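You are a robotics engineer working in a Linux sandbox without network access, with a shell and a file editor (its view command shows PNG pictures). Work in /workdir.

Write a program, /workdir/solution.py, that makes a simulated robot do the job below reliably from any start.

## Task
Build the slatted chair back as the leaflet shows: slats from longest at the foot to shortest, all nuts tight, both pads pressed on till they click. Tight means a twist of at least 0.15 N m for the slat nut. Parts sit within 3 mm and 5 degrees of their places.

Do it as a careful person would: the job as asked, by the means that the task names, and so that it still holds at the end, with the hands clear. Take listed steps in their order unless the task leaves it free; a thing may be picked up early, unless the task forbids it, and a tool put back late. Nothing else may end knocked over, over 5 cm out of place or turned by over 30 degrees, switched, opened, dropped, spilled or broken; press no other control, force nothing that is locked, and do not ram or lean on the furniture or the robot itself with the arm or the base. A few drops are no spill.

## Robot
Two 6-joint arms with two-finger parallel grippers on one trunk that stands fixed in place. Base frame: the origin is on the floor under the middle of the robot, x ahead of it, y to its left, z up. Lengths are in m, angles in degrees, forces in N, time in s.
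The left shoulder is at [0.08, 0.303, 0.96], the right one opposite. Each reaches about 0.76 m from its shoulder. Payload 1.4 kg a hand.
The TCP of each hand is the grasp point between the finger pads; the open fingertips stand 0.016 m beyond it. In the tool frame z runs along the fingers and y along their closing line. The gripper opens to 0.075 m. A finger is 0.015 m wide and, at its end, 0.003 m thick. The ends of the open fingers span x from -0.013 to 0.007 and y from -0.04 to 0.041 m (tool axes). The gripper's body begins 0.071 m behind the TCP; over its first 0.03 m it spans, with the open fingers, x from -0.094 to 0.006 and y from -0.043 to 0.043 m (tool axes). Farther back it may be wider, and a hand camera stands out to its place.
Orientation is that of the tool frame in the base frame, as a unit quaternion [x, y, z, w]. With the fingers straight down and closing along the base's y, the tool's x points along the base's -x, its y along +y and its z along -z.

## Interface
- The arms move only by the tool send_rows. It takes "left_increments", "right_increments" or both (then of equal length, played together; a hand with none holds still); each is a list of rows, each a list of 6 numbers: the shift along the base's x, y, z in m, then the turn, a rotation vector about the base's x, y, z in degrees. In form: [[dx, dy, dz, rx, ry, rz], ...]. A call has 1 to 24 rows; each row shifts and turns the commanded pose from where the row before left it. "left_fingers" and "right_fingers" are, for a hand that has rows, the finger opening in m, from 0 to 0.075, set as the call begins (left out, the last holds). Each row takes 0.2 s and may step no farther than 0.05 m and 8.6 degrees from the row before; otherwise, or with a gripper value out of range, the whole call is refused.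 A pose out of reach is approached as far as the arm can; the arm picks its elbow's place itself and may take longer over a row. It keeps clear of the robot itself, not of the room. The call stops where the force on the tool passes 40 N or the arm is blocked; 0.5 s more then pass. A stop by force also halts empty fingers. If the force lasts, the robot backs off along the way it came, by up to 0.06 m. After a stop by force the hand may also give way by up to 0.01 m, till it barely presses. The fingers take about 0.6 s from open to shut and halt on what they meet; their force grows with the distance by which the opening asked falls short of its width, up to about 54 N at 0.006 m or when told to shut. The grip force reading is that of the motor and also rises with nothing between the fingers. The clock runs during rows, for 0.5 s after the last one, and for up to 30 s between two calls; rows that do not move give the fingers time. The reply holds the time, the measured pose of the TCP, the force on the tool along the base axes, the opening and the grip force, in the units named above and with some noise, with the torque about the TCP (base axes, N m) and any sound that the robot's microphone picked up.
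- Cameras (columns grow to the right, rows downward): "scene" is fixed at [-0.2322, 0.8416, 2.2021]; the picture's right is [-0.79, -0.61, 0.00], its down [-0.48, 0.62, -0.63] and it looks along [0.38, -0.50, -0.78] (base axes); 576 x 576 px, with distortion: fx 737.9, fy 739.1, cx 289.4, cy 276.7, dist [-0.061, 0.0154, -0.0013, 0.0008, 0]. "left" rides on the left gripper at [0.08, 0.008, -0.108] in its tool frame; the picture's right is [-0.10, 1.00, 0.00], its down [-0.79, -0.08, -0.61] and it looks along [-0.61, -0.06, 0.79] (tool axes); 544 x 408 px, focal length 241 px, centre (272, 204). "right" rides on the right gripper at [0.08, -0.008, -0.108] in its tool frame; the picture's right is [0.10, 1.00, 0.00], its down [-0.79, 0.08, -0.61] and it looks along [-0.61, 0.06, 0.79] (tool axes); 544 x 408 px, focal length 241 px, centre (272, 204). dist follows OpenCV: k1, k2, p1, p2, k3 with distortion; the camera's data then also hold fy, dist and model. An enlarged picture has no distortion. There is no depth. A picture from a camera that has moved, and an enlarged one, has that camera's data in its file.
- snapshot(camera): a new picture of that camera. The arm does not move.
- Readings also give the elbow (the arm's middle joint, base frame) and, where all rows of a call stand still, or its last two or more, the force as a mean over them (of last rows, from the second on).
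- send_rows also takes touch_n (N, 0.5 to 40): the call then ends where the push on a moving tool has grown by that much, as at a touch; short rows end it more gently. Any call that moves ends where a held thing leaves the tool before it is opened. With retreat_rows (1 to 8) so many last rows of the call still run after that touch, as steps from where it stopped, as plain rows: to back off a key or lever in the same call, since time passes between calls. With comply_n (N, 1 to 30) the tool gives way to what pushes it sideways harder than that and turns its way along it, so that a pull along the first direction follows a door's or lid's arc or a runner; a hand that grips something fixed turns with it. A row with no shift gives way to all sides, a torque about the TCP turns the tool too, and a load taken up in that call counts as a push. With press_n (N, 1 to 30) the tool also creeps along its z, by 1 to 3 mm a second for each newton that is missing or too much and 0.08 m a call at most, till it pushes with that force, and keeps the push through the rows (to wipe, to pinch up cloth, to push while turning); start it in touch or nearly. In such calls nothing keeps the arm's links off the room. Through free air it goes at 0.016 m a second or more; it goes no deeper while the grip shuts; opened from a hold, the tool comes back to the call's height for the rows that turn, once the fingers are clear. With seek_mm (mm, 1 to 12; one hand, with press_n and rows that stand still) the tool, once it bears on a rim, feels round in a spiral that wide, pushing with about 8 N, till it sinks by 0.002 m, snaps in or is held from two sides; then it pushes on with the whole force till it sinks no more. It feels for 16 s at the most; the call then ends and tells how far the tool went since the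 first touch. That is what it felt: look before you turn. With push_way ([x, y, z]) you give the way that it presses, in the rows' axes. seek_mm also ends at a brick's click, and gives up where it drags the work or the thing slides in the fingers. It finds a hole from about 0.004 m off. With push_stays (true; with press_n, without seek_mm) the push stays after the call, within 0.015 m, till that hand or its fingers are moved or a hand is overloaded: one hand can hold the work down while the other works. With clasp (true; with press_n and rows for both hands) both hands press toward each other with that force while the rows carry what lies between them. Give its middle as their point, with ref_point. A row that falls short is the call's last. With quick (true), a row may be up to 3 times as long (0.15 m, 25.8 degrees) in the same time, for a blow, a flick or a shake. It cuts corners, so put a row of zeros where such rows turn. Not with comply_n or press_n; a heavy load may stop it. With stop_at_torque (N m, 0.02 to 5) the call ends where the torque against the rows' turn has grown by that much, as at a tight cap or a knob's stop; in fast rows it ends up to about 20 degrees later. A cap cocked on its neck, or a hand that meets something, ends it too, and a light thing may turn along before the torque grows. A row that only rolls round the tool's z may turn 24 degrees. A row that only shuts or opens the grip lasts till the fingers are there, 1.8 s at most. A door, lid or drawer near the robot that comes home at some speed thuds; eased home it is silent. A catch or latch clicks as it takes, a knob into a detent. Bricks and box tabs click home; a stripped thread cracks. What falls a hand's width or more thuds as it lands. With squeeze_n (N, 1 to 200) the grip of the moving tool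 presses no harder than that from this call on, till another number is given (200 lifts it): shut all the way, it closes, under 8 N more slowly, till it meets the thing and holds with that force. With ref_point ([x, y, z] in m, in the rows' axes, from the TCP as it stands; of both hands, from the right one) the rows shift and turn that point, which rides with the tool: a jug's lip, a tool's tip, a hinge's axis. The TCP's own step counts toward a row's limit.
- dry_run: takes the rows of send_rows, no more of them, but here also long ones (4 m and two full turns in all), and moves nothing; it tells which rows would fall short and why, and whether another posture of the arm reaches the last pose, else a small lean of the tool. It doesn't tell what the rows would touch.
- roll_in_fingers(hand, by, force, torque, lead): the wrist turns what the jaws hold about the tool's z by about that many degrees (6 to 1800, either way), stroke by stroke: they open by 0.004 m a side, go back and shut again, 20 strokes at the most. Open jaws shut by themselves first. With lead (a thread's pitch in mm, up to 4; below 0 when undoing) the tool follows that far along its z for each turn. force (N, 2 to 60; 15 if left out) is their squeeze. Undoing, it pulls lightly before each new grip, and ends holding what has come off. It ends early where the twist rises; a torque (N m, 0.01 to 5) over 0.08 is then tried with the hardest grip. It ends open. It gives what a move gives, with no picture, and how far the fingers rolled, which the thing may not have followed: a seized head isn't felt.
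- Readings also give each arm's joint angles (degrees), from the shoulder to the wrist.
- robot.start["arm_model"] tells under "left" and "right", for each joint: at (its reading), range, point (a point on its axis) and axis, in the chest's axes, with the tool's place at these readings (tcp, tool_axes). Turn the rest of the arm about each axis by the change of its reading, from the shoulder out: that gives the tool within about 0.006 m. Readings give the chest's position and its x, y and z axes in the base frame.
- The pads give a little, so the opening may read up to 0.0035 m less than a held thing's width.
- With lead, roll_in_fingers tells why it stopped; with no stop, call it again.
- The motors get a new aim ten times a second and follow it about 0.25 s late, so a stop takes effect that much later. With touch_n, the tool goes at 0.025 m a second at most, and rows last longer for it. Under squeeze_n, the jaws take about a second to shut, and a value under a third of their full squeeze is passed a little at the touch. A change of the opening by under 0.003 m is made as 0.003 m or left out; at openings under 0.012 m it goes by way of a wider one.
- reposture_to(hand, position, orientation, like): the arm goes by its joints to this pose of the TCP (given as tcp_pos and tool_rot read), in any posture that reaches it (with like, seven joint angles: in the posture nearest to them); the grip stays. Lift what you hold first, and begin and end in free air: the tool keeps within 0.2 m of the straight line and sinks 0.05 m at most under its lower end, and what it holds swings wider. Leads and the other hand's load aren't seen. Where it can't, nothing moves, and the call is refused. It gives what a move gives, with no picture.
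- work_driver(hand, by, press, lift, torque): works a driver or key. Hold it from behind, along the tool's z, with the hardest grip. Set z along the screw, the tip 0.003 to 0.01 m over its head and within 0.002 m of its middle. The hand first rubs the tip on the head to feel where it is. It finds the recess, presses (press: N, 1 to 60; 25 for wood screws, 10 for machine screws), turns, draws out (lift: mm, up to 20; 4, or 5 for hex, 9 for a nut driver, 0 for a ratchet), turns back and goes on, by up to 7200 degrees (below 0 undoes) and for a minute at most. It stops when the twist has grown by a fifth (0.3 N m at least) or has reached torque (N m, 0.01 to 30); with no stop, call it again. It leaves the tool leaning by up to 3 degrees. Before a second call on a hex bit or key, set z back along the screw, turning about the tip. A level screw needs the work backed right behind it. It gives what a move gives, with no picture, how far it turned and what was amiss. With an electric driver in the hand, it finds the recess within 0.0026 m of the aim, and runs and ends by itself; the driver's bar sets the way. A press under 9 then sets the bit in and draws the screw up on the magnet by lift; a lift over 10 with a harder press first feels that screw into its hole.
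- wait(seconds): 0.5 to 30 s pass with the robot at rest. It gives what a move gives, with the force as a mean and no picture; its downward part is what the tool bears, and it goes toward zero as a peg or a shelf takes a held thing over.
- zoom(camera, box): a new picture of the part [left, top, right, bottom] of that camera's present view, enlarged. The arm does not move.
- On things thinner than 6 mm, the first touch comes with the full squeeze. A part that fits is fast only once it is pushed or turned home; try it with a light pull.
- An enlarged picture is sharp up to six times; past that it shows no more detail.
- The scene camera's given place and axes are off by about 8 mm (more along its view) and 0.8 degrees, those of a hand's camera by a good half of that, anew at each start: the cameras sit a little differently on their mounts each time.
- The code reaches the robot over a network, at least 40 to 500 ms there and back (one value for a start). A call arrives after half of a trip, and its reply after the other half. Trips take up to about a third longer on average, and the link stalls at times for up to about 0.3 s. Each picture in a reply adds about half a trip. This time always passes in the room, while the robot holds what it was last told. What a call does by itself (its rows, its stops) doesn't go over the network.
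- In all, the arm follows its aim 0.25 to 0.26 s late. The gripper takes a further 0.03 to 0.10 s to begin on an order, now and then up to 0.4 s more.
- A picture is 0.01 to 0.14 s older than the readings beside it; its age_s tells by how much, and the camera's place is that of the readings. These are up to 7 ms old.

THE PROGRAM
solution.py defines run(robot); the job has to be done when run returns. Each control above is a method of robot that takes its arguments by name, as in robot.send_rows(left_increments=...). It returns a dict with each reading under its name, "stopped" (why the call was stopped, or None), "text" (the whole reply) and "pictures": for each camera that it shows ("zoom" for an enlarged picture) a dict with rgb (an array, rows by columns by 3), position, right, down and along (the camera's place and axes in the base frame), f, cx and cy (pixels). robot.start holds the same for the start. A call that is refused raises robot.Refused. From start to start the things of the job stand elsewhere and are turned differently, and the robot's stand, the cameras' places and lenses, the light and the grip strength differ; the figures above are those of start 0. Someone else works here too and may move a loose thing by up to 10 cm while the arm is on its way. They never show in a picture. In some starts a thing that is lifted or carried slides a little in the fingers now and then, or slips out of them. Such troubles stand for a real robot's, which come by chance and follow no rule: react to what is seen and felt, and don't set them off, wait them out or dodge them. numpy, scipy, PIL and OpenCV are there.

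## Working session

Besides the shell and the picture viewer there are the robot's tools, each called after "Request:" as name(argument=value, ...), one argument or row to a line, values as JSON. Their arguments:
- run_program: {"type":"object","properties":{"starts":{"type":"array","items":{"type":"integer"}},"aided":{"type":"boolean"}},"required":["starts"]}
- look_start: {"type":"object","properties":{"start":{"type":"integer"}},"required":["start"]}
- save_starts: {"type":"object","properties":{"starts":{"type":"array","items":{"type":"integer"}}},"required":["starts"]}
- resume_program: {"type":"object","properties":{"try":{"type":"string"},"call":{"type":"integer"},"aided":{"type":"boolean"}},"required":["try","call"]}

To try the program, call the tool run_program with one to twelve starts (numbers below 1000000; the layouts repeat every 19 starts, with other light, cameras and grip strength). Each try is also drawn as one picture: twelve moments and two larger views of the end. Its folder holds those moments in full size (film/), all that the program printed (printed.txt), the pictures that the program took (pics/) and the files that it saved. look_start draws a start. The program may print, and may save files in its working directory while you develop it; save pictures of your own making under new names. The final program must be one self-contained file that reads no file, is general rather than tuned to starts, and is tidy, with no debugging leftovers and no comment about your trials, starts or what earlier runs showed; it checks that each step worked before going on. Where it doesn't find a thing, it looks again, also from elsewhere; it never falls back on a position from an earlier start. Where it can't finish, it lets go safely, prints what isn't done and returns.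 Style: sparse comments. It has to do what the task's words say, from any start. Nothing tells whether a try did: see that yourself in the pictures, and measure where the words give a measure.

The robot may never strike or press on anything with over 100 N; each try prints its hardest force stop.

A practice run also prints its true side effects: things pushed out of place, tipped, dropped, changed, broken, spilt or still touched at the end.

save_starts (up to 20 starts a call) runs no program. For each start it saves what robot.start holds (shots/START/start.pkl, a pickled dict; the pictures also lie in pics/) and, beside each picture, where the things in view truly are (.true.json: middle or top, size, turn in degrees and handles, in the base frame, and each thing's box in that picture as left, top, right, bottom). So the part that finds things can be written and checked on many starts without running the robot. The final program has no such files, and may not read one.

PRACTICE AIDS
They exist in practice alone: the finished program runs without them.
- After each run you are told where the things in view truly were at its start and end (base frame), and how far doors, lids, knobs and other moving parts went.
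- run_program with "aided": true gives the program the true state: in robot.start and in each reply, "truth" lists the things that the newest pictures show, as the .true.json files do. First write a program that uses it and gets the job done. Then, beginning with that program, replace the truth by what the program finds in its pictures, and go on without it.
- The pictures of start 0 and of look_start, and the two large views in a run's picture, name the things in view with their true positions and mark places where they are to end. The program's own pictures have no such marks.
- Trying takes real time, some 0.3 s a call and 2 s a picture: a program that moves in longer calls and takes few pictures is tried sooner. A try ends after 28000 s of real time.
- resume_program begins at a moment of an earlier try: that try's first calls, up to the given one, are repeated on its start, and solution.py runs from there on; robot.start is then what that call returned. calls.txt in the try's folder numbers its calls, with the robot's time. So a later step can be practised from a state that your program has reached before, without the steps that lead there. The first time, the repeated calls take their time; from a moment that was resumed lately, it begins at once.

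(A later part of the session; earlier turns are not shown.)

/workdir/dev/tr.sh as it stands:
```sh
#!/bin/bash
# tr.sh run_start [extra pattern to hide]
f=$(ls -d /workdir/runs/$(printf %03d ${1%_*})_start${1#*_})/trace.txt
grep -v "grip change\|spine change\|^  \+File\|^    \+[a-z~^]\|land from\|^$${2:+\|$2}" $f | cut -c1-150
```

Request:
run_program(
  starts=[2,3,4,5,9,10,11,13,15,16,17,18],
  aided=true,
)

```text
start 2: the program ran to its end; ended at 2151 s after 1741 calls; force stops 0; side effects: back nut2 is still touched; picture: runs/031_start2/film.png
truly, at the start (base frame, m): backrest spine middle [0.466, 0.069, 0.764], turned -90.0 degrees; rubber buffer middle [0.381, -0.166, 0.746], turned 170.0 degrees; extra long slat middle [0.466, 0.304, 0.778], turned -90.0 degrees; rubber buffer middle [0.379, -0.327, 0.746], turned -31.0 degrees; long slat middle [0.466, 0.514, 0.774], turned -90.0 degrees; rubber buffer middle [0.437, -0.223, 0.755], turned -124.0 degrees; medium slat middle [0.466, 0.444, 0.772], turned -90.0 degrees; rubber buffer middle [0.466, -0.361, 0.755], turned -90.0 degrees; short slat middle [0.466, 0.374, 0.769], turned -90.0 degrees; slat nut middle [0.529, -0.169, 0.762], turned -90.0 degrees; slat nut middle [0.529, -0.233, 0.762], turned -90.0 degrees; slat nut middle [0.529, -0.297, 0.762], turned -90.0 degrees; slat nut middle [0.506, -0.401, 0.749], turned 179.0 degrees; lumbar pad middle [0.615, -0.197, 0.763], turned 27.0 degrees; lumbar pad middle [0.603, -0.325, 0.763], turned 0.0 degrees; slat board middle [0.466, 0.409, 0.753], turned -90.0 degrees
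truly, at the end (base frame, m): backrest spine middle [0.376, 0.065, 0.764], turned -90.0 degrees; rubber buffer middle [0.376, -0.006, 0.762], turned 90.0 degrees; extra long slat middle [0.377, 0.153, 0.785], turned -90.0 degrees; rubber buffer middle [0.377, 0.154, 0.762], turned 90.0 degrees; long slat middle [0.377, 0.073, 0.781], turned -90.0 degrees; rubber buffer middle [0.376, -0.087, 0.762], turned -90.0 degrees; medium slat middle [0.376, -0.007, 0.779], turned -90.0 degrees; rubber buffer middle [0.376, 0.074, 0.762], turned -89.0 degrees; short slat middle [0.376, -0.087, 0.776], turned -90.0 degrees; slat nut middle [0.379, 0.153, 0.796], turned -45.0 degrees; slat nut middle [0.507, -0.401, 0.749], turned -179.0 degrees; lumbar pad middle [0.615, -0.197, 0.763], turned 27.0 degrees; lumbar pad middle [0.603, -0.325, 0.763], turned 0.0 degrees; slat board middle [0.466, 0.409, 0.753], turned -90.0 degrees; backrest leaflet middle [0.757, 0.073, 0.873], turned -91.0 degrees; buffer board middle [0.541, -0.265, 0.751], turned -90.0 degrees
Trying again: the extra long slat does not go on.
Trying again: the extra long slat does not go on.
Trying again: the fingers do not get down beside the long slat.
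Trying again: the long slat does not go on.
Trying again: the fingers do not get down beside the medium slat.
Trying again: the nut does not go on.
Trying again: the nut does not go on.
Trying again: the nut does not go on.
Trying again: the nut does not go on.
Trying again: the nut does not go on.
Trying again: the nut does not go on.
Trying again: the nut does not go on.
FAILED Trouble('it went wrong too often')

start 3: the program ran to its end; ended at 1256 s after 678 calls; force stops 0; side effects: none; picture: runs/031_start3/film.png
truly, at the start (base frame, m): backrest spine middle [0.466, -0.072, 0.764], turned -90.0 degrees; rubber buffer middle [0.371, -0.496, 0.746], turned 73.0 degrees; extra long slat middle [0.466, 0.163, 0.778], turned -90.0 degrees; rubber buffer middle [0.367, -0.345, 0.746], turned 179.0 degrees; long slat middle [0.466, 0.373, 0.774], turned -90.0 degrees; rubber buffer middle [0.395, -0.429, 0.746], turned 131.0 degrees; medium slat middle [0.466, 0.303, 0.772], turned -90.0 degrees; rubber buffer middle [0.466, -0.503, 0.755], turned -90.0 degrees; short slat middle [0.466, 0.233, 0.769], turned -90.0 degrees; slat nut middle [0.529, -0.311, 0.762], turned -90.0 degrees; slat nut middle [0.529, -0.375, 0.762], turned -90.0 degrees; slat nut middle [0.529, -0.439, 0.762], turned -90.0 degrees; slat nut middle [0.529, -0.503, 0.762], turned -90.0 degrees; lumbar pad middle [0.603, -0.347, 0.763], turned 0.0 degrees; lumbar pad middle [0.603, -0.467, 0.763], turned 0.0 degrees; slat board middle [0.466, 0.268, 0.753], turned -90.0 degrees
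truly, at the end (base frame, m): backrest spine middle [0.378, -0.072, 0.764], turned -91.0 degrees; rubber buffer middle [0.376, -0.223, 0.762], turned 89.0 degrees; extra long slat middle [0.379, 0.017, 0.785], turned -91.0 degrees; rubber buffer middle [0.377, -0.143, 0.762], turned -91.0 degrees; long slat middle [0.378, -0.063, 0.781], turned -91.0 degrees; rubber buffer middle [0.377, -0.064, 0.762], turned 89.0 degrees; medium slat middle [0.377, -0.143, 0.779], turned -91.0 degrees; rubber buffer middle [0.379, 0.017, 0.762], turned -91.0 degrees; short slat middle [0.382, 0.091, 0.758], turned -90.0 degrees; slat nut middle [0.529, -0.439, 0.762], turned -90.0 degrees; slat nut middle [0.529, -0.503, 0.762], turned -90.0 degrees; lumbar pad middle [0.603, -0.347, 0.763], turned 0.0 degrees; lumbar pad middle [0.603, -0.467, 0.763], turned 0.0 degrees; slat board middle [0.466, 0.268, 0.753], turned -90.0 degrees; backrest leaflet middle [0.756, -0.071, 0.873], turned -90.0 degrees
Trying again: there is no way to take the short slat.
Trying again: no short slat is to be seen within reach.
Trying again: there is no way to take the short slat.
Trying again: no short slat is to be seen within reach.
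Trying again: there is no way to take the short slat.
Trying again: no short slat is to be seen within reach.
Trying again: there is no way to take the short slat.
FAILED Trouble('it went wrong too often')

start 4: the program ran to its end; ended at 2930 s after 1680 calls; force stops 0; side effects: none; picture: runs/031_start4/film.png
truly, at the start (base frame, m): backrest spine middle [0.36, 0.034, 0.764], turned -90.0 degrees; rubber buffer middle [0.309, -0.245, 0.751], turned 125.0 degrees; extra long slat middle [0.36, 0.269, 0.778], turned -90.0 degrees; rubber buffer middle [0.283, -0.31, 0.746], turned 104.0 degrees; long slat middle [0.36, 0.479, 0.774], turned -90.0 degrees; rubber buffer middle [0.273, -0.183, 0.746], turned -9.0 degrees; medium slat middle [0.36, 0.409, 0.772], turned -90.0 degrees; rubber buffer middle [0.298, -0.395, 0.746], turned -17.0 degrees; short slat middle [0.36, 0.339, 0.769], turned -90.0 degrees; slat nut middle [0.423, -0.205, 0.762], turned -90.0 degrees; slat nut middle [0.423, -0.269, 0.762], turned -90.0 degrees; slat nut middle [0.423, -0.333, 0.762], turned -90.0 degrees; slat nut middle [0.39, -0.421, 0.756], turned -102.0 degrees; lumbar pad middle [0.497, -0.241, 0.763], turned 0.0 degrees; lumbar pad middle [0.497, -0.361, 0.763], turned 0.0 degrees; slat board middle [0.36, 0.374, 0.753], turned -90.0 degrees
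truly, at the end (base frame, m): backrest spine middle [0.323, -0.004, 0.764], turned -95.0 degrees; rubber buffer middle [0.311, -0.155, 0.762], turned 85.0 degrees; extra long slat middle [0.331, 0.084, 0.785], turned -95.0 degrees; rubber buffer middle [0.331, 0.084, 0.762], turned -93.0 degrees; long slat middle [0.324, 0.004, 0.781], turned -94.0 degrees; medium slat middle [0.318, -0.075, 0.779], turned -95.0 degrees; short slat middle [0.311, -0.155, 0.776], turned -95.0 degrees; slat nut middle [0.324, 0.004, 0.783], turned -50.0 degrees; slat nut middle [0.331, 0.084, 0.783], turned 41.0 degrees; slat nut middle [0.31, -0.155, 0.783], turned -50.0 degrees; slat nut middle [0.317, -0.076, 0.783], turned -49.0 degrees; lumbar pad middle [0.253, -0.454, 0.754], turned -130.0 degrees; lumbar pad middle [0.5, -0.366, 0.763], turned 3.0 degrees; buffer board middle [0.435, -0.308, 0.751], turned -87.0 degrees; slat board middle [0.36, 0.374, 0.753], turned -90.0 degrees
Trying again: the nut does not get tight.
Trying again: the nut does not get tight.
Trying again: the spine is not where it was.
Trying again: the spine is not where it was.
Trying again: the nut does not get tight.
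Trying again: the spine is not where it was.
Trying again: the spine is not where it was.
Trying again: the spine is not where it was.
Trying again: the spine is not where it was.
Trying again: the spine is not where it was.
Trying again: the spine is not where it was.
Trying again: the pad slipped out of the right hand.
FAILED Trouble('it went wrong too often')

start 5: the program ran to its end; ended at 1795 s after 894 calls; force stops 0; side effects: back pad1 is still touched; picture: runs/031_start5/film.png
truly, at the start (base frame, m): backrest spine middle [0.464, 0.07, 0.764], turned -94.0 degrees; rubber buffer middle [0.388, -0.152, 0.746], turned -86.0 degrees; extra long slat middle [0.466, 0.304, 0.778], turned -90.0 degrees; rubber buffer middle [0.466, -0.233, 0.755], turned -90.0 degrees; long slat middle [0.466, 0.514, 0.774], turned -90.0 degrees; rubber buffer middle [0.478, -0.33, 0.755], turned 88.0 degrees; medium slat middle [0.466, 0.444, 0.772], turned -90.0 degrees; rubber buffer middle [0.367, -0.216, 0.746], turned -134.0 degrees; short slat middle [0.466, 0.374, 0.769], turned -90.0 degrees; slat nut middle [0.529, -0.169, 0.762], turned -90.0 degrees; slat nut middle [0.529, -0.233, 0.762], turned -90.0 degrees; slat nut middle [0.529, -0.297, 0.762], turned -90.0 degrees; slat nut middle [0.529, -0.361, 0.762], turned -90.0 degrees; lumbar pad middle [0.603, -0.205, 0.763], turned 0.0 degrees; lumbar pad middle [0.603, -0.325, 0.763], turned 0.0 degrees; slat board middle [0.466, 0.409, 0.753], turned -90.0 degrees
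truly, at the end (base frame, m): backrest spine middle [0.37, 0.066, 0.764], turned -94.0 degrees; extra long slat middle [0.376, 0.154, 0.785], turned -94.0 degrees; rubber buffer middle [0.371, 0.074, 0.762], turned -94.0 degrees; long slat middle [0.371, 0.075, 0.781], turned -94.0 degrees; rubber buffer middle [0.376, 0.155, 0.762], turned -94.0 degrees; medium slat middle [0.366, -0.005, 0.779], turned -93.0 degrees; rubber buffer middle [0.361, -0.085, 0.762], turned -94.0 degrees; short slat middle [0.36, -0.085, 0.776], turned -94.0 degrees; slat nut middle [0.371, 0.075, 0.783], turned -49.0 degrees; slat nut middle [0.376, 0.155, 0.783], turned -48.0 degrees; slat nut middle [0.36, -0.085, 0.783], turned -48.0 degrees; slat nut middle [0.365, -0.005, 0.783], turned -49.0 degrees; lumbar pad middle [0.603, -0.205, 0.763], turned 0.0 degrees; lumbar pad middle [0.307, -0.081, 0.821], turned -93.0 degrees; buffer board middle [0.541, -0.264, 0.751], turned -90.0 degrees; slat board middle [0.466, 0.409, 0.753], turned -90.0 degrees
Trying again: the fingers do not get down beside the long slat.
Trying again: the spine is not where it was.
Trying again: the spine is not where it was.
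Trying again: the spine is not where it was.
Trying again: the spine is not where it was.
Trying again: the spine is not where it was.
Trying again: the spine is not where it was.
Trying again: the spine is not where it was.
Trying again: the spine is not where it was.
FAILED Trouble('it went wrong too often')

start 9: the program ran to its end; ended at 2488 s after 1220 calls; force stops 0; side effects: none; picture: runs/031_start9/film.png
truly, at the start (base frame, m): backrest spine middle [0.36, 0.105, 0.764], turned -90.0 degrees; rubber buffer middle [0.279, -0.117, 0.746], turned -47.0 degrees; extra long slat middle [0.36, 0.34, 0.778], turned -90.0 degrees; rubber buffer middle [0.269, -0.18, 0.746], turned -32.0 degrees; long slat middle [0.36, 0.55, 0.774], turned -90.0 degrees; rubber buffer middle [0.358, -0.328, 0.755], turned 25.0 degrees; medium slat middle [0.36, 0.48, 0.772], turned -90.0 degrees; rubber buffer middle [0.285, -0.28, 0.746], turned 167.0 degrees; short slat middle [0.36, 0.41, 0.769], turned -90.0 degrees; slat nut middle [0.422, -0.143, 0.762], turned -87.0 degrees; slat nut middle [0.426, -0.206, 0.762], turned -87.0 degrees; slat nut middle [0.43, -0.27, 0.762], turned -87.0 degrees; slat nut middle [0.434, -0.334, 0.762], turned -87.0 degrees; lumbar pad middle [0.498, -0.174, 0.763], turned 3.0 degrees; lumbar pad middle [0.505, -0.294, 0.763], turned 3.0 degrees; buffer board middle [0.44, -0.238, 0.751], turned -87.0 degrees
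truly, at the end (base frame, m): backrest spine middle [0.326, 0.095, 0.764], turned -89.0 degrees; extra long slat middle [0.325, 0.184, 0.785], turned -89.0 degrees; long slat middle [0.325, 0.104, 0.781], turned -89.0 degrees; rubber buffer middle [0.327, 0.024, 0.762], turned 91.0 degrees; medium slat middle [0.327, 0.024, 0.779], turned -86.0 degrees; rubber buffer middle [0.326, 0.104, 0.762], turned -89.0 degrees; short slat middle [0.328, -0.056, 0.776], turned -88.0 degrees; slat nut middle [0.327, 0.024, 0.783], turned -44.0 degrees; slat nut middle [0.325, 0.184, 0.783], turned -90.0 degrees; slat nut middle [0.328, -0.056, 0.783], turned -44.0 degrees; slat nut middle [0.326, 0.104, 0.783], turned 90.0 degrees; lumbar pad middle [0.386, -0.008, 0.773], turned 32.0 degrees; lumbar pad middle [0.37, -0.103, 0.766], turned 101.0 degrees; buffer board middle [0.439, -0.237, 0.751], turned -87.0 degrees; backrest leaflet middle [0.652, 0.107, 0.873], turned -88.0 degrees; armrest thumb nut middle [0.44, -0.95, 0.762], turned -90.0 degrees
Trying again: the fingers did not close on the nut.
Trying again: the fingers do not get down beside the pad.
Trying again: the spine is not where it was.
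Trying again: the spine is not where it was.
Trying again: the pad is not where it was.
Trying again: the left camera has no view of that place.
Trying again: the left camera has no view of that place.
Trying again: the pad is not where it was.
FAILED Trouble('it went wrong too often')

start 10: the program ran to its end; ended at 3971 s after 1984 calls; force stops 0; side effects: none; picture: runs/031_start10/film.png
truly, at the start (base frame, m): backrest spine middle [0.431, -0.037, 0.764], turned -90.0 degrees; rubber buffer middle [0.394, -0.295, 0.753], turned 170.0 degrees; extra long slat middle [0.431, 0.198, 0.778], turned -90.0 degrees; rubber buffer middle [0.337, -0.47, 0.746], turned -31.0 degrees; long slat middle [0.431, 0.408, 0.774], turned -90.0 degrees; rubber buffer middle [0.393, -0.394, 0.753], turned -48.0 degrees; medium slat middle [0.431, 0.338, 0.772], turned -90.0 degrees; rubber buffer middle [0.336, -0.322, 0.746], turned -50.0 degrees; short slat middle [0.431, 0.268, 0.769], turned -90.0 degrees; slat nut middle [0.494, -0.275, 0.762], turned -90.0 degrees; slat nut middle [0.494, -0.339, 0.762], turned -90.0 degrees; slat nut middle [0.494, -0.403, 0.762], turned -90.0 degrees; slat nut middle [0.494, -0.467, 0.762], turned -90.0 degrees; lumbar pad middle [0.568, -0.311, 0.763], turned 0.0 degrees; lumbar pad middle [0.568, -0.431, 0.763], turned 0.0 degrees; slat board middle [0.431, 0.303, 0.753], turned -90.0 degrees
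truly, at the end (base frame, m): backrest spine middle [0.315, -0.101, 0.764], turned -103.0 degrees; rubber buffer middle [0.28, -0.249, 0.762], turned -106.0 degrees; extra long slat middle [0.336, -0.015, 0.785], turned -103.0 degrees; rubber buffer middle [0.317, -0.093, 0.762], turned 77.0 degrees; long slat middle [0.317, -0.093, 0.781], turned -102.0 degrees; rubber buffer middle [0.299, -0.171, 0.762], turned -104.0 degrees; medium slat middle [0.299, -0.171, 0.779], turned -103.0 degrees; rubber buffer middle [0.335, -0.015, 0.762], turned 78.0 degrees; short slat middle [0.28, -0.249, 0.776], turned -106.0 degrees; slat nut middle [0.28, -0.249, 0.786], turned 76.0 degrees; slat nut middle [0.299, -0.171, 0.783], turned -58.0 degrees; slat nut middle [0.317, -0.093, 0.783], turned -58.0 degrees; slat nut middle [0.335, -0.015, 0.783], turned -58.0 degrees; lumbar pad middle [0.567, -0.312, 0.763], turned 0.0 degrees; lumbar pad middle [0.567, -0.432, 0.763], turned 0.0 degrees; buffer board middle [0.505, -0.373, 0.751], turned -90.0 degrees
Trying again: the fingers did not close on the nut.
Trying again: the fingers did not close on the nut.
Trying again: the nut does not get tight.
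Trying again: the nut does not get tight.
Trying again: the nut does not get tight.
Trying again: the fingers did not close on the nut.
Trying again: the spine is not where it was.
Trying again: the spine is not where it was.
Trying again: the spine is not where it was.
Trying again: the spine is not where it was.
Trying again: the spine is not where it was.
Trying again: the spine is not where it was.
Trying again: the spine is not where it was.
FAILED Trouble('it went wrong too often')

start 11: the program ran to its end; ended at 1983 s after 1238 calls; force stops 0; side effects: none; picture: runs/031_start11/film.png
truly, at the start (base frame, m): backrest spine middle [0.466, 0.069, 0.764], turned -90.0 degrees; rubber buffer middle [0.376, -0.217, 0.746], turned -149.0 degrees; extra long slat middle [0.466, 0.304, 0.778], turned -90.0 degrees; rubber buffer middle [0.496, -0.348, 0.755], turned 95.0 degrees; long slat middle [0.466, 0.514, 0.774], turned -90.0 degrees; rubber buffer middle [0.411, -0.279, 0.746], turned -144.0 degrees; medium slat middle [0.466, 0.444, 0.772], turned -90.0 degrees; rubber buffer middle [0.374, -0.341, 0.746], turned -107.0 degrees; short slat middle [0.466, 0.374, 0.769], turned -90.0 degrees; slat nut middle [0.529, -0.169, 0.762], turned -90.0 degrees; slat nut middle [0.529, -0.233, 0.762], turned -90.0 degrees; slat nut middle [0.529, -0.297, 0.762], turned -90.0 degrees; slat nut middle [0.458, -0.408, 0.752], turned 132.0 degrees; lumbar pad middle [0.603, -0.205, 0.763], turned 0.0 degrees; lumbar pad middle [0.603, -0.325, 0.763], turned 0.0 degrees; slat board middle [0.466, 0.409, 0.753], turned -90.0 degrees
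truly, at the end (base frame, m): backrest spine middle [0.385, 0.063, 0.764], turned -85.0 degrees; rubber buffer middle [0.398, -0.088, 0.762], turned -85.0 degrees; extra long slat middle [0.378, 0.151, 0.785], turned -85.0 degrees; rubber buffer middle [0.379, 0.151, 0.762], turned -85.0 degrees; long slat middle [0.385, 0.071, 0.781], turned -88.0 degrees; rubber buffer middle [0.391, -0.009, 0.762], turned -87.0 degrees; medium slat middle [0.391, -0.008, 0.779], turned -86.0 degrees; rubber buffer middle [0.385, 0.071, 0.762], turned -88.0 degrees; short slat middle [0.398, -0.088, 0.776], turned -85.0 degrees; slat nut middle [0.385, 0.071, 0.788], turned -139.0 degrees; slat nut middle [0.391, -0.009, 0.783], turned -41.0 degrees; slat nut middle [0.378, 0.151, 0.783], turned -39.0 degrees; lumbar pad middle [0.603, -0.205, 0.763], turned 0.0 degrees; lumbar pad middle [0.603, -0.325, 0.763], turned 0.0 degrees; slat board middle [0.466, 0.409, 0.753], turned -90.0 degrees; backrest leaflet middle [0.756, 0.07, 0.873], turned -90.0 degrees
Trying again: the fingers did not close on the nut.
Trying again: the fingers did not close on the nut.
Trying again: the fingers did not close on the nut.
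Trying again: the fingers did not close on the nut.
Trying again: the nut is not where it was.
Trying again: the nut is not where it was.
Trying again: the nut is not where it was.
Trying again: the nut is not where it was.
Trying again: the nut is not where it was.
Trying again: the nut is not where it was.
Trying again: the nut is not where it was.
FAILED Trouble('it went wrong too often')

start 13: the program ran to its end; ended at 726 s after 490 calls; force stops 0; side effects: back slat0 is still touched; picture: runs/031_start13/film.png
truly, at the start (base frame, m): backrest spine middle [0.395, -0.001, 0.764], turned -90.0 degrees; rubber buffer middle [0.301, -0.223, 0.746], turned 164.0 degrees; extra long slat middle [0.395, 0.234, 0.778], turned -90.0 degrees; rubber buffer middle [0.356, -0.29, 0.753], turned 132.0 degrees; long slat middle [0.395, 0.444, 0.774], turned -90.0 degrees; rubber buffer middle [0.297, -0.422, 0.746], turned 150.0 degrees; medium slat middle [0.395, 0.374, 0.772], turned -90.0 degrees; rubber buffer middle [0.348, -0.355, 0.751], turned -66.0 degrees; short slat middle [0.395, 0.304, 0.769], turned -90.0 degrees; slat nut middle [0.458, -0.24, 0.762], turned -90.0 degrees; slat nut middle [0.458, -0.304, 0.762], turned -90.0 degrees; slat nut middle [0.458, -0.368, 0.762], turned -90.0 degrees; slat nut middle [0.458, -0.432, 0.762], turned -90.0 degrees; lumbar pad middle [0.532, -0.276, 0.763], turned 0.0 degrees; lumbar pad middle [0.532, -0.396, 0.763], turned 0.0 degrees; buffer board middle [0.47, -0.336, 0.751], turned -90.0 degrees
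truly, at the end (base frame, m): backrest spine middle [0.313, -0.003, 0.764], turned -90.0 degrees; rubber buffer middle [0.313, 0.085, 0.762], turned -90.0 degrees; extra long slat middle [0.32, 0.087, 0.827], turned -89.0 degrees; rubber buffer middle [0.313, -0.154, 0.762], turned 91.0 degrees; long slat middle [0.395, 0.444, 0.774], turned -90.0 degrees; rubber buffer middle [0.314, 0.005, 0.762], turned -90.0 degrees; medium slat middle [0.395, 0.374, 0.772], turned -90.0 degrees; rubber buffer middle [0.314, -0.074, 0.762], turned -90.0 degrees; short slat middle [0.395, 0.304, 0.769], turned -90.0 degrees; slat nut middle [0.458, -0.24, 0.762], turned -90.0 degrees; slat nut middle [0.458, -0.432, 0.762], turned -90.0 degrees; lumbar pad middle [0.532, -0.276, 0.763], turned 0.0 degrees; lumbar pad middle [0.532, -0.396, 0.763], turned 0.0 degrees; slat board middle [0.395, 0.339, 0.753], turned -90.0 degrees; backrest leaflet middle [0.691, 0.008, 0.873], turned -89.0 degrees; buffer board middle [0.47, -0.336, 0.751], turned -90.0 degrees
Trying again: the extra long slat does not go on.
Trying again: the extra long slat does not go on.
Trying again: the left arm was stopped on its way.
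Trying again: there is nowhere to put the extra long slat down.
Trying again: there is nowhere to put the extra long slat down.
Trying again: there is nowhere to put the extra long slat down.
Trying again: there is nowhere to put the extra long slat down.
FAILED Trouble('it went wrong too often')

start 15: the program ran to its end; ended at 1258 s after 824 calls; force stops 0; side effects: none; picture: runs/031_start15/film.png
truly, at the start (base frame, m): backrest spine middle [0.394, -0.003, 0.764], turned -91.0 degrees; rubber buffer middle [0.304, -0.24, 0.746], turned 46.0 degrees; extra long slat middle [0.395, 0.234, 0.778], turned -90.0 degrees; rubber buffer middle [0.362, -0.318, 0.754], turned 87.0 degrees; long slat middle [0.395, 0.444, 0.774], turned -90.0 degrees; rubber buffer middle [0.305, -0.377, 0.746], turned -165.0 degrees; medium slat middle [0.395, 0.374, 0.772], turned -90.0 degrees; rubber buffer middle [0.339, -0.435, 0.746], turned 100.0 degrees; short slat middle [0.395, 0.304, 0.769], turned -90.0 degrees; slat nut middle [0.458, -0.24, 0.762], turned -90.0 degrees; slat nut middle [0.458, -0.304, 0.762], turned -90.0 degrees; slat nut middle [0.458, -0.368, 0.762], turned -90.0 degrees; slat nut middle [0.438, -0.468, 0.751], turned 125.0 degrees; lumbar pad middle [0.532, -0.276, 0.763], turned 0.0 degrees; lumbar pad middle [0.532, -0.396, 0.763], turned 0.0 degrees; slat board middle [0.395, 0.339, 0.753], turned -90.0 degrees
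truly, at the end (base frame, m): backrest spine middle [0.319, -0.006, 0.764], turned -91.0 degrees; extra long slat middle [0.395, 0.234, 0.778], turned -90.0 degrees; rubber buffer middle [0.362, -0.318, 0.754], turned 87.0 degrees; long slat middle [0.395, 0.444, 0.774], turned -90.0 degrees; rubber buffer middle [0.319, -0.078, 0.762], turned -91.0 degrees; medium slat middle [0.395, 0.374, 0.772], turned -90.0 degrees; rubber buffer middle [0.319, 0.003, 0.762], turned 90.0 degrees; short slat middle [0.395, 0.304, 0.769], turned -90.0 degrees; slat nut middle [0.458, -0.24, 0.762], turned -90.0 degrees; slat nut middle [0.458, -0.304, 0.762], turned -90.0 degrees; slat nut middle [0.458, -0.368, 0.762], turned -90.0 degrees; slat nut middle [0.438, -0.468, 0.751], turned 125.0 degrees; lumbar pad middle [0.532, -0.276, 0.763], turned 0.0 degrees; lumbar pad middle [0.532, -0.396, 0.763], turned 0.0 degrees; buffer board middle [0.47, -0.336, 0.751], turned -90.0 degrees; slat board middle [0.395, 0.339, 0.753], turned -90.0 degrees
Trying again: no buffer is to be seen within reach.
Trying again: there is no way to take the buffer.
Trying again: the left camera has no view of that place.
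Trying again: the left camera has no view of that place.
Trying again: no buffer is to be seen within reach.
Trying again: there is no way to take the buffer.
Trying again: no buffer is to be seen within reach.
FAILED Trouble('it went wrong too often')

start 16: the program ran to its end; ended at 2434 s after 1293 calls; force stops 0; side effects: none; picture: runs/031_start16/film.png
truly, at the start (base frame, m): backrest spine middle [0.466, 0.069, 0.764], turned -90.0 degrees; rubber buffer middle [0.368, -0.223, 0.746], turned -120.0 degrees; extra long slat middle [0.466, 0.304, 0.778], turned -90.0 degrees; rubber buffer middle [0.384, -0.315, 0.746], turned 93.0 degrees; long slat middle [0.466, 0.514, 0.774], turned -90.0 degrees; rubber buffer middle [0.477, -0.196, 0.755], turned 38.0 degrees; medium slat middle [0.466, 0.444, 0.772], turned -90.0 degrees; rubber buffer middle [0.446, -0.346, 0.755], turned 52.0 degrees; short slat middle [0.466, 0.374, 0.769], turned -90.0 degrees; slat nut middle [0.529, -0.169, 0.762], turned -90.0 degrees; slat nut middle [0.529, -0.233, 0.762], turned -90.0 degrees; slat nut middle [0.529, -0.297, 0.762], turned -90.0 degrees; slat nut middle [0.529, -0.361, 0.762], turned -90.0 degrees; lumbar pad middle [0.603, -0.205, 0.763], turned 0.0 degrees; lumbar pad middle [0.603, -0.325, 0.763], turned 0.0 degrees; slat board middle [0.466, 0.409, 0.753], turned -90.0 degrees
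truly, at the end (base frame, m): backrest spine middle [0.36, 0.031, 0.764], turned -95.0 degrees; rubber buffer middle [0.348, -0.12, 0.762], turned -95.0 degrees; extra long slat middle [0.367, 0.12, 0.785], turned -94.0 degrees; rubber buffer middle [0.367, 0.12, 0.762], turned -94.0 degrees; long slat middle [0.361, 0.04, 0.781], turned -94.0 degrees; medium slat middle [0.355, -0.04, 0.779], turned -92.0 degrees; short slat middle [0.348, -0.12, 0.776], turned -98.0 degrees; slat nut middle [0.348, -0.12, 0.783], turned -5.0 degrees; slat nut middle [0.355, -0.04, 0.783], turned -45.0 degrees; slat nut middle [0.361, 0.039, 0.783], turned -6.0 degrees; slat nut middle [0.368, 0.119, 0.783], turned -95.0 degrees; lumbar pad middle [0.372, -0.225, 0.754], turned 78.0 degrees; lumbar pad middle [0.398, -0.087, 0.774], turned 131.0 degrees; buffer board middle [0.54, -0.266, 0.751], turned -90.0 degrees; backrest leaflet middle [0.756, 0.07, 0.873], turned -90.0 degrees; slat board middle [0.466, 0.409, 0.753], turned -90.0 degrees
Trying again: the fingers did not close on the nut.
Trying again: the fingers did not close on the nut.
Trying again: the fingers did not close on the nut.
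Trying again: the nut does not go on.
Trying again: the spine is not where it was.
Trying again: the spine is not where it was.
Trying again: the spine is not where it was.
Trying again: the pad is not where it was.
Trying again: the spine is not where it was.
Trying again: the spine is not where it was.
Trying again: the spine is not where it was.
Trying again: the spine is not where it was.
Trying again: the spine is not where it was.
Trying again: the pad is not where it was.
FAILED Trouble('it went wrong too often')

start 17: the program ran to its end; ended at 952 s after 563 calls; force stops 0; side effects: back nut1 is still touched; picture: runs/031_start17/film.png
truly, at the start (base frame, m): backrest spine middle [0.431, -0.037, 0.764], turned -90.0 degrees; rubber buffer middle [0.383, -0.37, 0.751], turned -39.0 degrees; extra long slat middle [0.431, 0.198, 0.778], turned -90.0 degrees; rubber buffer middle [0.373, -0.286, 0.746], turned -142.0 degrees; long slat middle [0.431, 0.408, 0.774], turned -90.0 degrees; rubber buffer middle [0.352, -0.438, 0.746], turned 54.0 degrees; medium slat middle [0.431, 0.338, 0.772], turned -90.0 degrees; rubber buffer middle [0.431, -0.467, 0.755], turned -90.0 degrees; short slat middle [0.431, 0.268, 0.769], turned -90.0 degrees; slat nut middle [0.494, -0.275, 0.762], turned -90.0 degrees; slat nut middle [0.494, -0.339, 0.762], turned -90.0 degrees; slat nut middle [0.494, -0.403, 0.762], turned -90.0 degrees; slat nut middle [0.494, -0.467, 0.762], turned -90.0 degrees; lumbar pad middle [0.568, -0.311, 0.763], turned 0.0 degrees; lumbar pad middle [0.568, -0.431, 0.763], turned 0.0 degrees; buffer board middle [0.506, -0.371, 0.751], turned -90.0 degrees
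truly, at the end (base frame, m): backrest spine middle [0.336, -0.037, 0.764], turned -91.0 degrees; rubber buffer middle [0.333, -0.188, 0.762], turned -91.0 degrees; extra long slat middle [0.34, 0.044, 0.792], turned -111.0 degrees; rubber buffer middle [0.337, 0.052, 0.762], turned -91.0 degrees; long slat middle [0.336, -0.028, 0.781], turned -91.0 degrees; rubber buffer middle [0.335, -0.108, 0.762], turned 89.0 degrees; medium slat middle [0.335, -0.108, 0.779], turned -91.0 degrees; short slat middle [0.334, -0.188, 0.776], turned -91.0 degrees; slat nut middle [0.492, -0.276, 0.762], turned -90.0 degrees; slat nut middle [0.495, -0.343, 0.823], turned -90.0 degrees; slat nut middle [0.227, 0.13, 0.747], turned 56.0 degrees; slat nut middle [0.332, 0.006, 0.769], turned -160.0 degrees; lumbar pad middle [0.567, -0.312, 0.763], turned 0.0 degrees; lumbar pad middle [0.567, -0.432, 0.763], turned 0.0 degrees; buffer board middle [0.505, -0.373, 0.751], turned -90.0 degrees; folded work t-shirt middle [0.833, -0.468, 0.769], turned -90.0 degrees
Trying again: the fingers did not close on the nut.
Trying again: the nut does not sit on its seat.
Trying again: the fingers did not close on the nut.
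Trying again: the nut does not sit on its seat.
Trying again: there is nowhere to put the nut down.
Trying again: there is nowhere to put the nut down.
Trying again: there is nowhere to put the nut down.
FAILED Trouble('it went wrong too often')

start 18: the program ran to its end; ended at 847 s after 522 calls; force stops 0; side effects: back nut3 is still touched; picture: runs/031_start18/film.png
truly, at the start (base frame, m): backrest spine middle [0.466, -0.001, 0.764], turned -90.0 degrees; rubber buffer middle [0.366, -0.258, 0.746], turned 112.0 degrees; extra long slat middle [0.466, 0.234, 0.778], turned -90.0 degrees; rubber buffer middle [0.449, -0.279, 0.755], turned 180.0 degrees; long slat middle [0.466, 0.444, 0.774], turned -90.0 degrees; rubber buffer middle [0.385, -0.365, 0.746], turned 61.0 degrees; medium slat middle [0.466, 0.374, 0.772], turned -90.0 degrees; rubber buffer middle [0.46, -0.393, 0.755], turned 135.0 degrees; short slat middle [0.466, 0.304, 0.769], turned -90.0 degrees; slat nut middle [0.529, -0.24, 0.762], turned -90.0 degrees; slat nut middle [0.529, -0.304, 0.762], turned -90.0 degrees; slat nut middle [0.515, -0.358, 0.757], turned 72.0 degrees; slat nut middle [0.485, -0.455, 0.756], turned 89.0 degrees; lumbar pad middle [0.603, -0.276, 0.763], turned 0.0 degrees; lumbar pad middle [0.603, -0.396, 0.763], turned 0.0 degrees; slat board middle [0.466, 0.339, 0.753], turned -90.0 degrees
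truly, at the end (base frame, m): backrest spine middle [0.381, -0.002, 0.764], turned -91.0 degrees; rubber buffer middle [0.384, 0.087, 0.762], turned 89.0 degrees; extra long slat middle [0.383, 0.087, 0.785], turned -91.0 degrees; long slat middle [0.381, 0.007, 0.781], turned -91.0 degrees; rubber buffer middle [0.381, 0.006, 0.762], turned 89.0 degrees; medium slat middle [0.379, -0.073, 0.779], turned -91.0 degrees; slat nut middle [0.383, 0.087, 0.783], turned -3.0 degrees; slat nut middle [0.529, -0.304, 0.762], turned -90.0 degrees; slat nut middle [0.515, -0.358, 0.757], turned 72.0 degrees; slat nut middle [0.488, -0.461, 0.814], turned 90.0 degrees; lumbar pad middle [0.603, -0.276, 0.763], turned 0.0 degrees; lumbar pad middle [0.603, -0.396, 0.763], turned 0.0 degrees; buffer board middle [0.541, -0.336, 0.751], turned -90.0 degrees; slat board middle [0.466, 0.338, 0.753], turned -90.0 degrees; folded work t-shirt middle [0.868, -0.432, 0.769], turned -90.0 degrees; folded work t-shirt middle [0.869, -0.43, 0.749], turned -91.0 degrees
Trying again: there is nowhere to put the nut down.
Trying again: there is nowhere to put the nut down.
Trying again: there is nowhere to put the nut down.
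Trying again: there is nowhere to put the nut down.
Trying again: there is nowhere to put the nut down.
Trying again: there is nowhere to put the nut down.
Trying again: there is nowhere to put the nut down.
FAILED Trouble('it went wrong too often')
```

```bash
cd /workdir
dev/tr.sh 31_4 | awk '/===== nut 1/{p=1} p' | grep "twist\|=====\|TROUBLE\|sits\|!" | head -60 | cut -c1-170
```

```text
 398  585.0 ===== nut 1
 462  662.1 sits True [-0.26  0.45  6.27 -0.61  0.24  0.81]
 471  685.9 twist left True by 225 w 23.4 from [ 0.04 -0.93 -0.73] T 0.03 [-1.4  0.   2. ] [(0.764, -90.0), (0.789, -176.0)]
 475  701.7 twist left True by 225 w 23.4 from [-1.3  -3.2   0.85] T 0.03 [-0.3 -1.1  2.1] [(0.764, -90.0), (0.788, -41.0)]
 479  716.6 twist left True by 225 w 23.4 from [-1.44 -2.72  2.28] T 0.01 [ 0.4 -0.4  1.7] [(0.764, -90.0), (0.787, 94.0)]
 484  731.3 twist left True by 224 w 23.4 from [ 0.19 -1.42  2.1 ] T 0.05 [ 0.5 -1.1  1.1] [(0.764, -90.0), (0.787, -131.0)]
 488  745.9 twist left True by 225 w 23.4 from [-0.38 -3.37  1.32] T -0.01 [ 0.1 -0.8  0.3] [(0.764, -90.0), (0.786, 3.0)]
 492  761.5 twist left True by 225 w 23.4 from [-0.45 -2.86  1.  ] T 0.05 [ 0.  -1.1  1.5] [(0.764, -90.0), (0.786, 138.0)]
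 497  776.0 twist left True by 225 w 23.4 from [-0.16 -1.28  0.22] T 0.07 [ 1.5 -0.2  1.4] [(0.764, -90.0), (0.785, -86.0)]
 501  790.6 twist left True by 224 w 23.4 from [-0.05 -2.71  1.3 ] T 0.04 [1.2 0.7 1.4] [(0.764, -90.0), (0.784, 49.0)]
 505  805.8 twist left True by 225 w 23.4 from [-0.33 -3.35  1.62] T 0.03 [0.4 1.1 0.4] [(0.764, -90.0), (0.784, -177.0)]
 510  815.1    ! ['stopped in row 18 (left hand): the torque grew by the amount asked; the commanded pose is now the measured one']
 510  819.5 twist left False by 157 w 24.8 from [-0.35 -3.48  2.28] T -0.31 [ 0.6  1.5 -2.3] [(0.764, -90.0), (0.783, 46.0)]
 511  820.9 twist left True by -1 w 24.8 from [-0.79  7.42  2.5 ] T 0.04 [ 0.85 -0.34 -0.67] [(0.764, -90.0), (0.783, 46.0)]
 512  822.2 twist left True by -1 w 24.8 from [-0.79  7.42  2.5 ] T 0.39 [-0.04 -0.96  0.91] [(0.764, -90.0), (0.783, 46.0)]
 517  826.4 sits True [ 0.09 -0.38  0.23  0.59 -0.39 46.01]
 517  826.4 ===== nut 2
 550  870.6 sits True [ 0.12  0.44  6.23 -0.07 -0.38 44.17]
 557  886.6 twist right True by 213 w 23.4 from [ 1.01 -0.54 -3.11] T 0.03 [0.5 1.  0.7] [(0.764, -90.0), (0.789, 105.0)]
 560  898.4 twist right True by 212 w 24.5 from [ 5.83 -2.33 -1.09] T 0.07 [1.1 1.4 0.6] [(0.764, -90.0), (0.788, -87.0)]
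 563  909.8 twist right True by 213 w 24.5 from [ 5.22 -2.25 -0.92] T 0.06 [1.3 0.4 1.6] [(0.764, -90.0), (0.788, 94.0)]
 567  921.9 twist right True by 214 w 24.1 from [ 7.2  -1.1   2.91] T 0.05 [1.2 0.8 2.3] [(0.764, -90.0), (0.787, -112.0)]
 570  934.5 twist right True by 213 w 23.4 from [ 5.96 -0.99  1.02] T 0.06 [0.7 1.  1.8] [(0.764, -90.0), (0.787, 58.0)]
 573  946.7 twist right True by 213 w 24.8 from [ 4.75 -1.26 -0.3 ] T 0.04 [ 1.1 -0.2  1.4] [(0.764, -90.0), (0.786, -138.0)]
 577  959.0 twist right True by 213 w 24.1 from [ 4.5  -1.32 -1.43] T 0.03 [1.2 0.1 1.6] [(0.764, -90.0), (0.785, 23.0)]
 580  970.6 twist right True by 213 w 23.4 from [ 3.56 -0.97 -0.6 ] T 0.04 [2.9 2.1 2.1] [(0.764, -90.0), (0.785, -168.0)]
 583  982.5 twist right True by 213 w 24.8 from [ 3.91 -1.49 -0.73] T 0.06 [1.4 0.1 2.1] [(0.764, -90.0), (0.784, -7.0)]
 587  994.7 twist right True by 213 w 23.4 from [ 4.11 -0.56 -0.15] T 0.07 [1.9 2.6 1. ] [(0.764, -90.0), (0.784, 150.0)]
 590 1006.2 twist right True by 211 w 24.8 from [ 4.41 -0.79  0.24] T 0.24 [4.  0.3 2. ] [(0.764, -90.0), (0.783, -45.0)]
 593 1012.8    ! ['stopped in row 9 (right hand): the held thing left the tool; the commanded pose is now the measured one']
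 593 1016.3 twist right False by 89 w 0.0 from [ 4.45 -0.76  3.11] T 0.01 [-0.8 -0.1  0.5] [(0.764, -93.0), (0.783, -49.0)]
 594 1017.6 twist right True by 3 w 0.0 from [ -9.81 -15.25   8.97] T 0.03 [-1.5  -2.79  0.27] [(0.764, -93.0), (0.783, -49.0)]
 595 1019.0 twist right True by 5 w 0.0 from [ -9.81 -15.25   8.97] T 0.01 [1.16 0.01 2.13] [(0.764, -93.0), (0.783, -49.0)]
 596 1020.4 twist right True by 8 w 0.0 from [ -9.81 -15.25   8.97] T 0.0 [-1.7  -2.43 -0.48] [(0.764, -93.0), (0.783, -49.0)]
 597 1021.8 twist right True by 11 w 0.0 from [ -9.81 -15.25   8.97] T 0.02 [-1.47 -1.97  0.28] [(0.764, -93.0), (0.783, -49.0)]
 606 1034.8    ! ['stopped in row 8 (right hand): the held thing left the tool; the commanded pose is now the measured one']
 606 1037.5 twist right False by 70 w 0.0 from [-1.55  1.22  3.74] T -0.02 [-0.6 -0.3  0.1] [(0.764, -94.0), (0.783, -49.0)]
 607 1038.8 twist right True by 3 w 0.0 from [-5.47  9.57 10.28] T -0.01 [-1.69 -2.81 -0.05] [(0.764, -94.0), (0.783, -49.0)]
 608 1040.2 twist right True by 5 w 0.0 from [-5.47  9.57 10.28] T 0.05 [-1.01 -2.57  0.52] [(0.764, -94.0), (0.783, -49.0)]
 609 1041.6 twist right True by 8 w 0.0 from [-5.47  9.57 10.28] T 0.07 [-1.68 -2.78  0.  ] [(0.764, -94.0), (0.783, -49.0)]
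 610 1043.0 twist right True by 11 w 0.0 from [-5.47  9.57 10.28] T 0.03 [-1.67 -3.08 -0.1 ] [(0.764, -94.0), (0.783, -49.0)]
 619 1055.4    ! ['stopped in row 7 (right hand): the held thing left the tool; the commanded pose is now the measured one']
 619 1057.6 twist right False by 67 w 0.0 from [-5.32  3.75  2.16] T 0.04 [-1.8 -2.3 -0.1] [(0.764, -94.0), (0.783, -49.0)]
 620 1059.0 twist right True by 3 w 0.0 from [-0.12 19.47  7.82] T 0.05 [-1.65 -2.4   0.04] [(0.764, -94.0), (0.783, -49.0)]
 621 1060.4 twist right True by 6 w 0.0 from [-0.12 19.47  7.82] T 0.0 [-1.75 -2.92 -0.21] [(0.764, -94.0), (0.783, -49.0)]
 622 1061.8 twist right True by 8 w 0.0 from [-0.12 19.47  7.82] T 0.03 [-1.99 -3.28  0.25] [(0.764, -94.0), (0.783, -49.0)]
 623 1063.2 twist right True by 11 w 0.0 from [-0.12 19.47  7.82] T 0.02 [-1.83 -2.97  0.21] [(0.764, -94.0), (0.783, -49.0)]
 632 1076.2    ! ['stopped in row 7 (right hand): the held thing left the tool; the commanded pose is now the measured one']
 632 1078.2 twist right False by 67 w 0.0 from [-4.46  3.34  1.24] T 0.01 [-1.5 -0.9  0.5] [(0.764, -94.0), (0.783, -49.0)]
 633 1079.6 twist right True by 3 w 0.0 from [ 0.06 18.56  6.79] T 0.0 [-1.5  -2.99  0.35] [(0.764, -94.0), (0.783, -49.0)]
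 634 1081.0 twist right True by 5 w 0.0 from [ 0.06 18.56  6.79] T -0.01 [-1.75 -3.14  0.42] [(0.764, -94.0), (0.783, -49.0)]
 635 1082.4 twist right True by 8 w 0.0 from [ 0.06 18.56  6.79] T 0.0 [-1.93 -2.81  0.2 ] [(0.764, -94.0), (0.783, -49.0)]
 636 1083.8 twist right True by 11 w 0.0 from [ 0.06 18.56  6.79] T 0.0 [-0.13  0.05  0.79] [(0.764, -94.0), (0.783, -49.0)]
 645 1096.2    ! ['stopped in row 7 (right hand): the held thing left the tool; the commanded pose is now the measured one']
 645 1098.3 twist right False by 61 w 0.3 from [-4.17  3.04  3.93] T 0.03 [-1.8 -3.   0.6] [(0.764, -94.0), (0.783, -49.0)]
 646 1099.6 twist right True by 3 w 0.3 from [-2.26 12.01 10.16] T 0.0 [-1.58 -2.67  0.32] [(0.764, -94.0), (0.783, -49.0)]
 647 1100.8 twist right True by 6 w 0.3 from [-2.26 12.01 10.16] T 0.0 [-1.68 -2.9   0.42] [(0.764, -94.0), (0.783, -49.0)]
 648 1102.0 twist right True by 9 w 0.3 from [-2.26 12.01 10.16] T 0.05 [-1.7  -2.85 -0.01] [(0.764, -94.0), (0.783, -49.0)]
 649 1103.4 twist right True by 11 w 0.3 from [-2.26 12.01 10.16] T 0.04 [-1.96 -2.97  0.17] [(0.764, -94.0), (0.783, -49.0)]
 658 1115.8    ! ['stopped in row 10 (right hand): the held thing left the tool; the commanded pose is now the measured one']
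```

```bash
cd /workdir && ls dev | tr '\n' ' '; echo; cat dev/e13.py | head -50 | cut -c1-200; echo ......; cat dev/e15.py | head -60 | cut -c1-200
```

```text
build.py cal12.py drv.py e1.py e10.py e11.py e12.py e13.py e14.py e15.py e16.py e17.py e18.py e19.py e2.py e3.py e4.py e5.py e6.py e7.py e8.py e9.py ed.py errfit.py errfit2.py errfit3.py fake.py fitfinger.py fitparts.py fitparts2.py fitspine.py kin.py lands.py lib.py lib0.py prof.py rec.py rp.py scores.py sfm.py smoke.py tr.sh util.py vis.py 
def _extra(r): return [l for l in r['text'].split('\n') if not l.startswith(('left','chest','right_joint','right_elb','right_ft','time'))]
@_guard
def run(job):
    step=job.steps[8]; arm=next(a for a in job.arms if a.held)
    spin=inv(job.seat(step))@job.seating(arm,step,arm.grip,0)[1]
    place=lambda h: shift(z=step.travel+h)@job.seat(step)@spin
    tool=lambda h: place(h)@inv(arm.grip)
    job.travel(arm,tool(0)); job.sight(arm,step)
    for d in (3.5,0):
        job.go(arm,tool(11)); job.go(arm,tool(4),speed=4,still=4); job.sight(arm,step)
        arm.land(shift(0,d)@place(0),arm.grip); job.go(arm,shift(0,d)@tool(-7 if d else -14),speed=3,free=False); job.sight(arm,step)
    _checkpoint(job,'landed')
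    for by,k in ((360,{}),(720,{}),(1800,dict(torque=.25))):
        r=job.link.call('roll_in_fingers',hand=arm.name,by=by,lead=1.0,force=15,**k); _log('RESULT',_extra(r))
        views=arm.look(job.seat(step)[:3,3]+UP*.008,32); arm.held=None; job.see_spine(arm,views)
        f=recognise(views,NUT,shift(z=3)@job.seat(step),4,job.things()); _log('RESULT nut',f and gap(f.T,job.seat(step))/_UN,'tool',gap(arm.tool(),tool(-step.travel))/_UN)
......
def _extra(r): return [l[:70] for l in r['text'].split('\n') if not l.startswith(('left','chest','right','time'))]
def _nut(r,p): return [(t['centre'][2],t['yaw']) for t in r.get('truth',[]) if ('nut' in t['name'] and np.hypot(t['centre'][0]-p[0]-.025,t['centre'][1]-p[1])<.03) or 'spine' in t['name']]
def thread(job,step,curve):
    height=7.5
    def tool(yaw,dz=0): return pose(p=job.seat(step)[:3,3])@shift(z=height+6+dz)@down(yaw)@shift(z=-16)
    options=[]
    for arm in job.arms:
        x,y=job.seat(step)[:2,3]-arm.chain.point[0,:2]
        yaws=np.arctan2(y,x)/DEG+np.arange(120,-121,-8)
        for ok,run in itertools.groupby(yaws,key=lambda yaw:arm.joints(tool(yaw,12),margin=4) is not None):
            run=list(run)
            if ok: options.append((np.hypot(x,y)-min(len(run),23),arm,run))
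    _,arm,ys=cheapest(options); cut=max(0,len(ys)-23); ys=ys[cut//2:][:23]; p=job.seat(step)[:3,3]
    _log('thread',arm.name,ys[0],ys[-1],[(o[1].name,len(o[2])) for o in options])
    job.travel(arm,tool(ys[0]),fingers=38); job.see_spine(arm,[arm.snapshot()])
    job.go(arm,tool(ys[0],18),still=0); job.go(arm,tool(ys[0]),speed=8)
    for k in range(18):
        _log('  start miss',gap(arm.tool(),tool(ys[0]))/_UN)
        arm.rest(1,fingers=0,squeeze_n=200); w=arm.width
        axis=pose(p=job.seat(step)[:3,3]); here=arm.tool(); path=[arm.q]
        for y in ys[1:]: path.append(arm.joints(axis@shift(z=(y-ys[0])/250)@turn(z=y-ys[0])@inv(axis)@here,path[-1]))
        ok=arm.follow(path[1:],speed=42.5,still=0,free=False,stop_at_torque=.3); r=job.link.reply
        _log('fwd',k,'w',w,'miss',(gap(arm.tool(),arm.tool(path[-1]))/_UN)[[0,1,2,5]],'lag5 %.1f'%((arm.aim-arm.q)[5]/DEG),'F',arm.force,'T',r[arm.name+'_torque'][2],_extra(r),_nut(r,p))
        if not ok: break
        height-=.5
        end=arm.tool()
        job.go(arm,shift(z=11)@end,tool(ys[0]-25,11),tool(ys[0],9),wait=2,fingers=38,still=0,speed=110,quick=True)
        job.go(arm,tool(ys[0]),speed=6,still=2)
        _log('  back',_nut(job.link.reply,p))
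        if k%4==3: job.see_spine(arm,[arm.snapshot()])
    arm.rest(3); r=job.link.reply; _log('rest T',r[arm.name+'_torque'][2],arm.force,_nut(r,p))
    arm.rest(1,fingers=38); r=job.link.reply; _log('open T',r[arm.name+'_torque'][2],arm.force,_nut(r,p))
    job.rise(arm,still=4); height=0.5
    job.see_spine(arm,[arm.snapshot()])
    if curve:
        y0=ys[5]
        job.go(arm,tool(y0,18),still=0); job.go(arm,tool(y0),speed=8); arm.rest(1,fingers=0,squeeze_n=200); here=arm.tool();axis=pose(p=job.seat(step)[:3,3])
        for k in range(1,14):
            arm.follow([arm.joints(axis@turn(z=-2*k)@inv(axis)@here)],still=2,free=False); r=job.link.reply
            _log('more',k,'yaw %.1f'%(heading(arm.tool()@inv(here))),'lag5 %.1f'%((arm.aim-arm.q)[5]/DEG),'F',arm.force,'T',r[arm.name+'_torque'][2],_extra(r),_nut(r,p))
            if _nut(r,p)[0][1]<_G.setdefault('yaw0',_nut(r,p)[0][1])-2: break
        arm.rest(1,fingers=38); job.rise(arm,still=4)
    return arm
@_guard
def run(job):
    for k,step in enumerate(job.steps[8:12]):
        if step in job.fitted: continue
        _log('=====',step.name); _checkpoint(job,step.name)
        arm=job.fetch(step) if k or not any(a.held for a in job.arms) else next(a for a in job.arms if a.held)
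        job.insert(arm,step); job.release(arm); _checkpoint(job,'thread '+step.name)
        arm=thread(job,step,k==0)
        try: job.check(arm,step)
        except Trouble: job.fitted[step]=step.seat
    _checkpoint(job,'pads')
```

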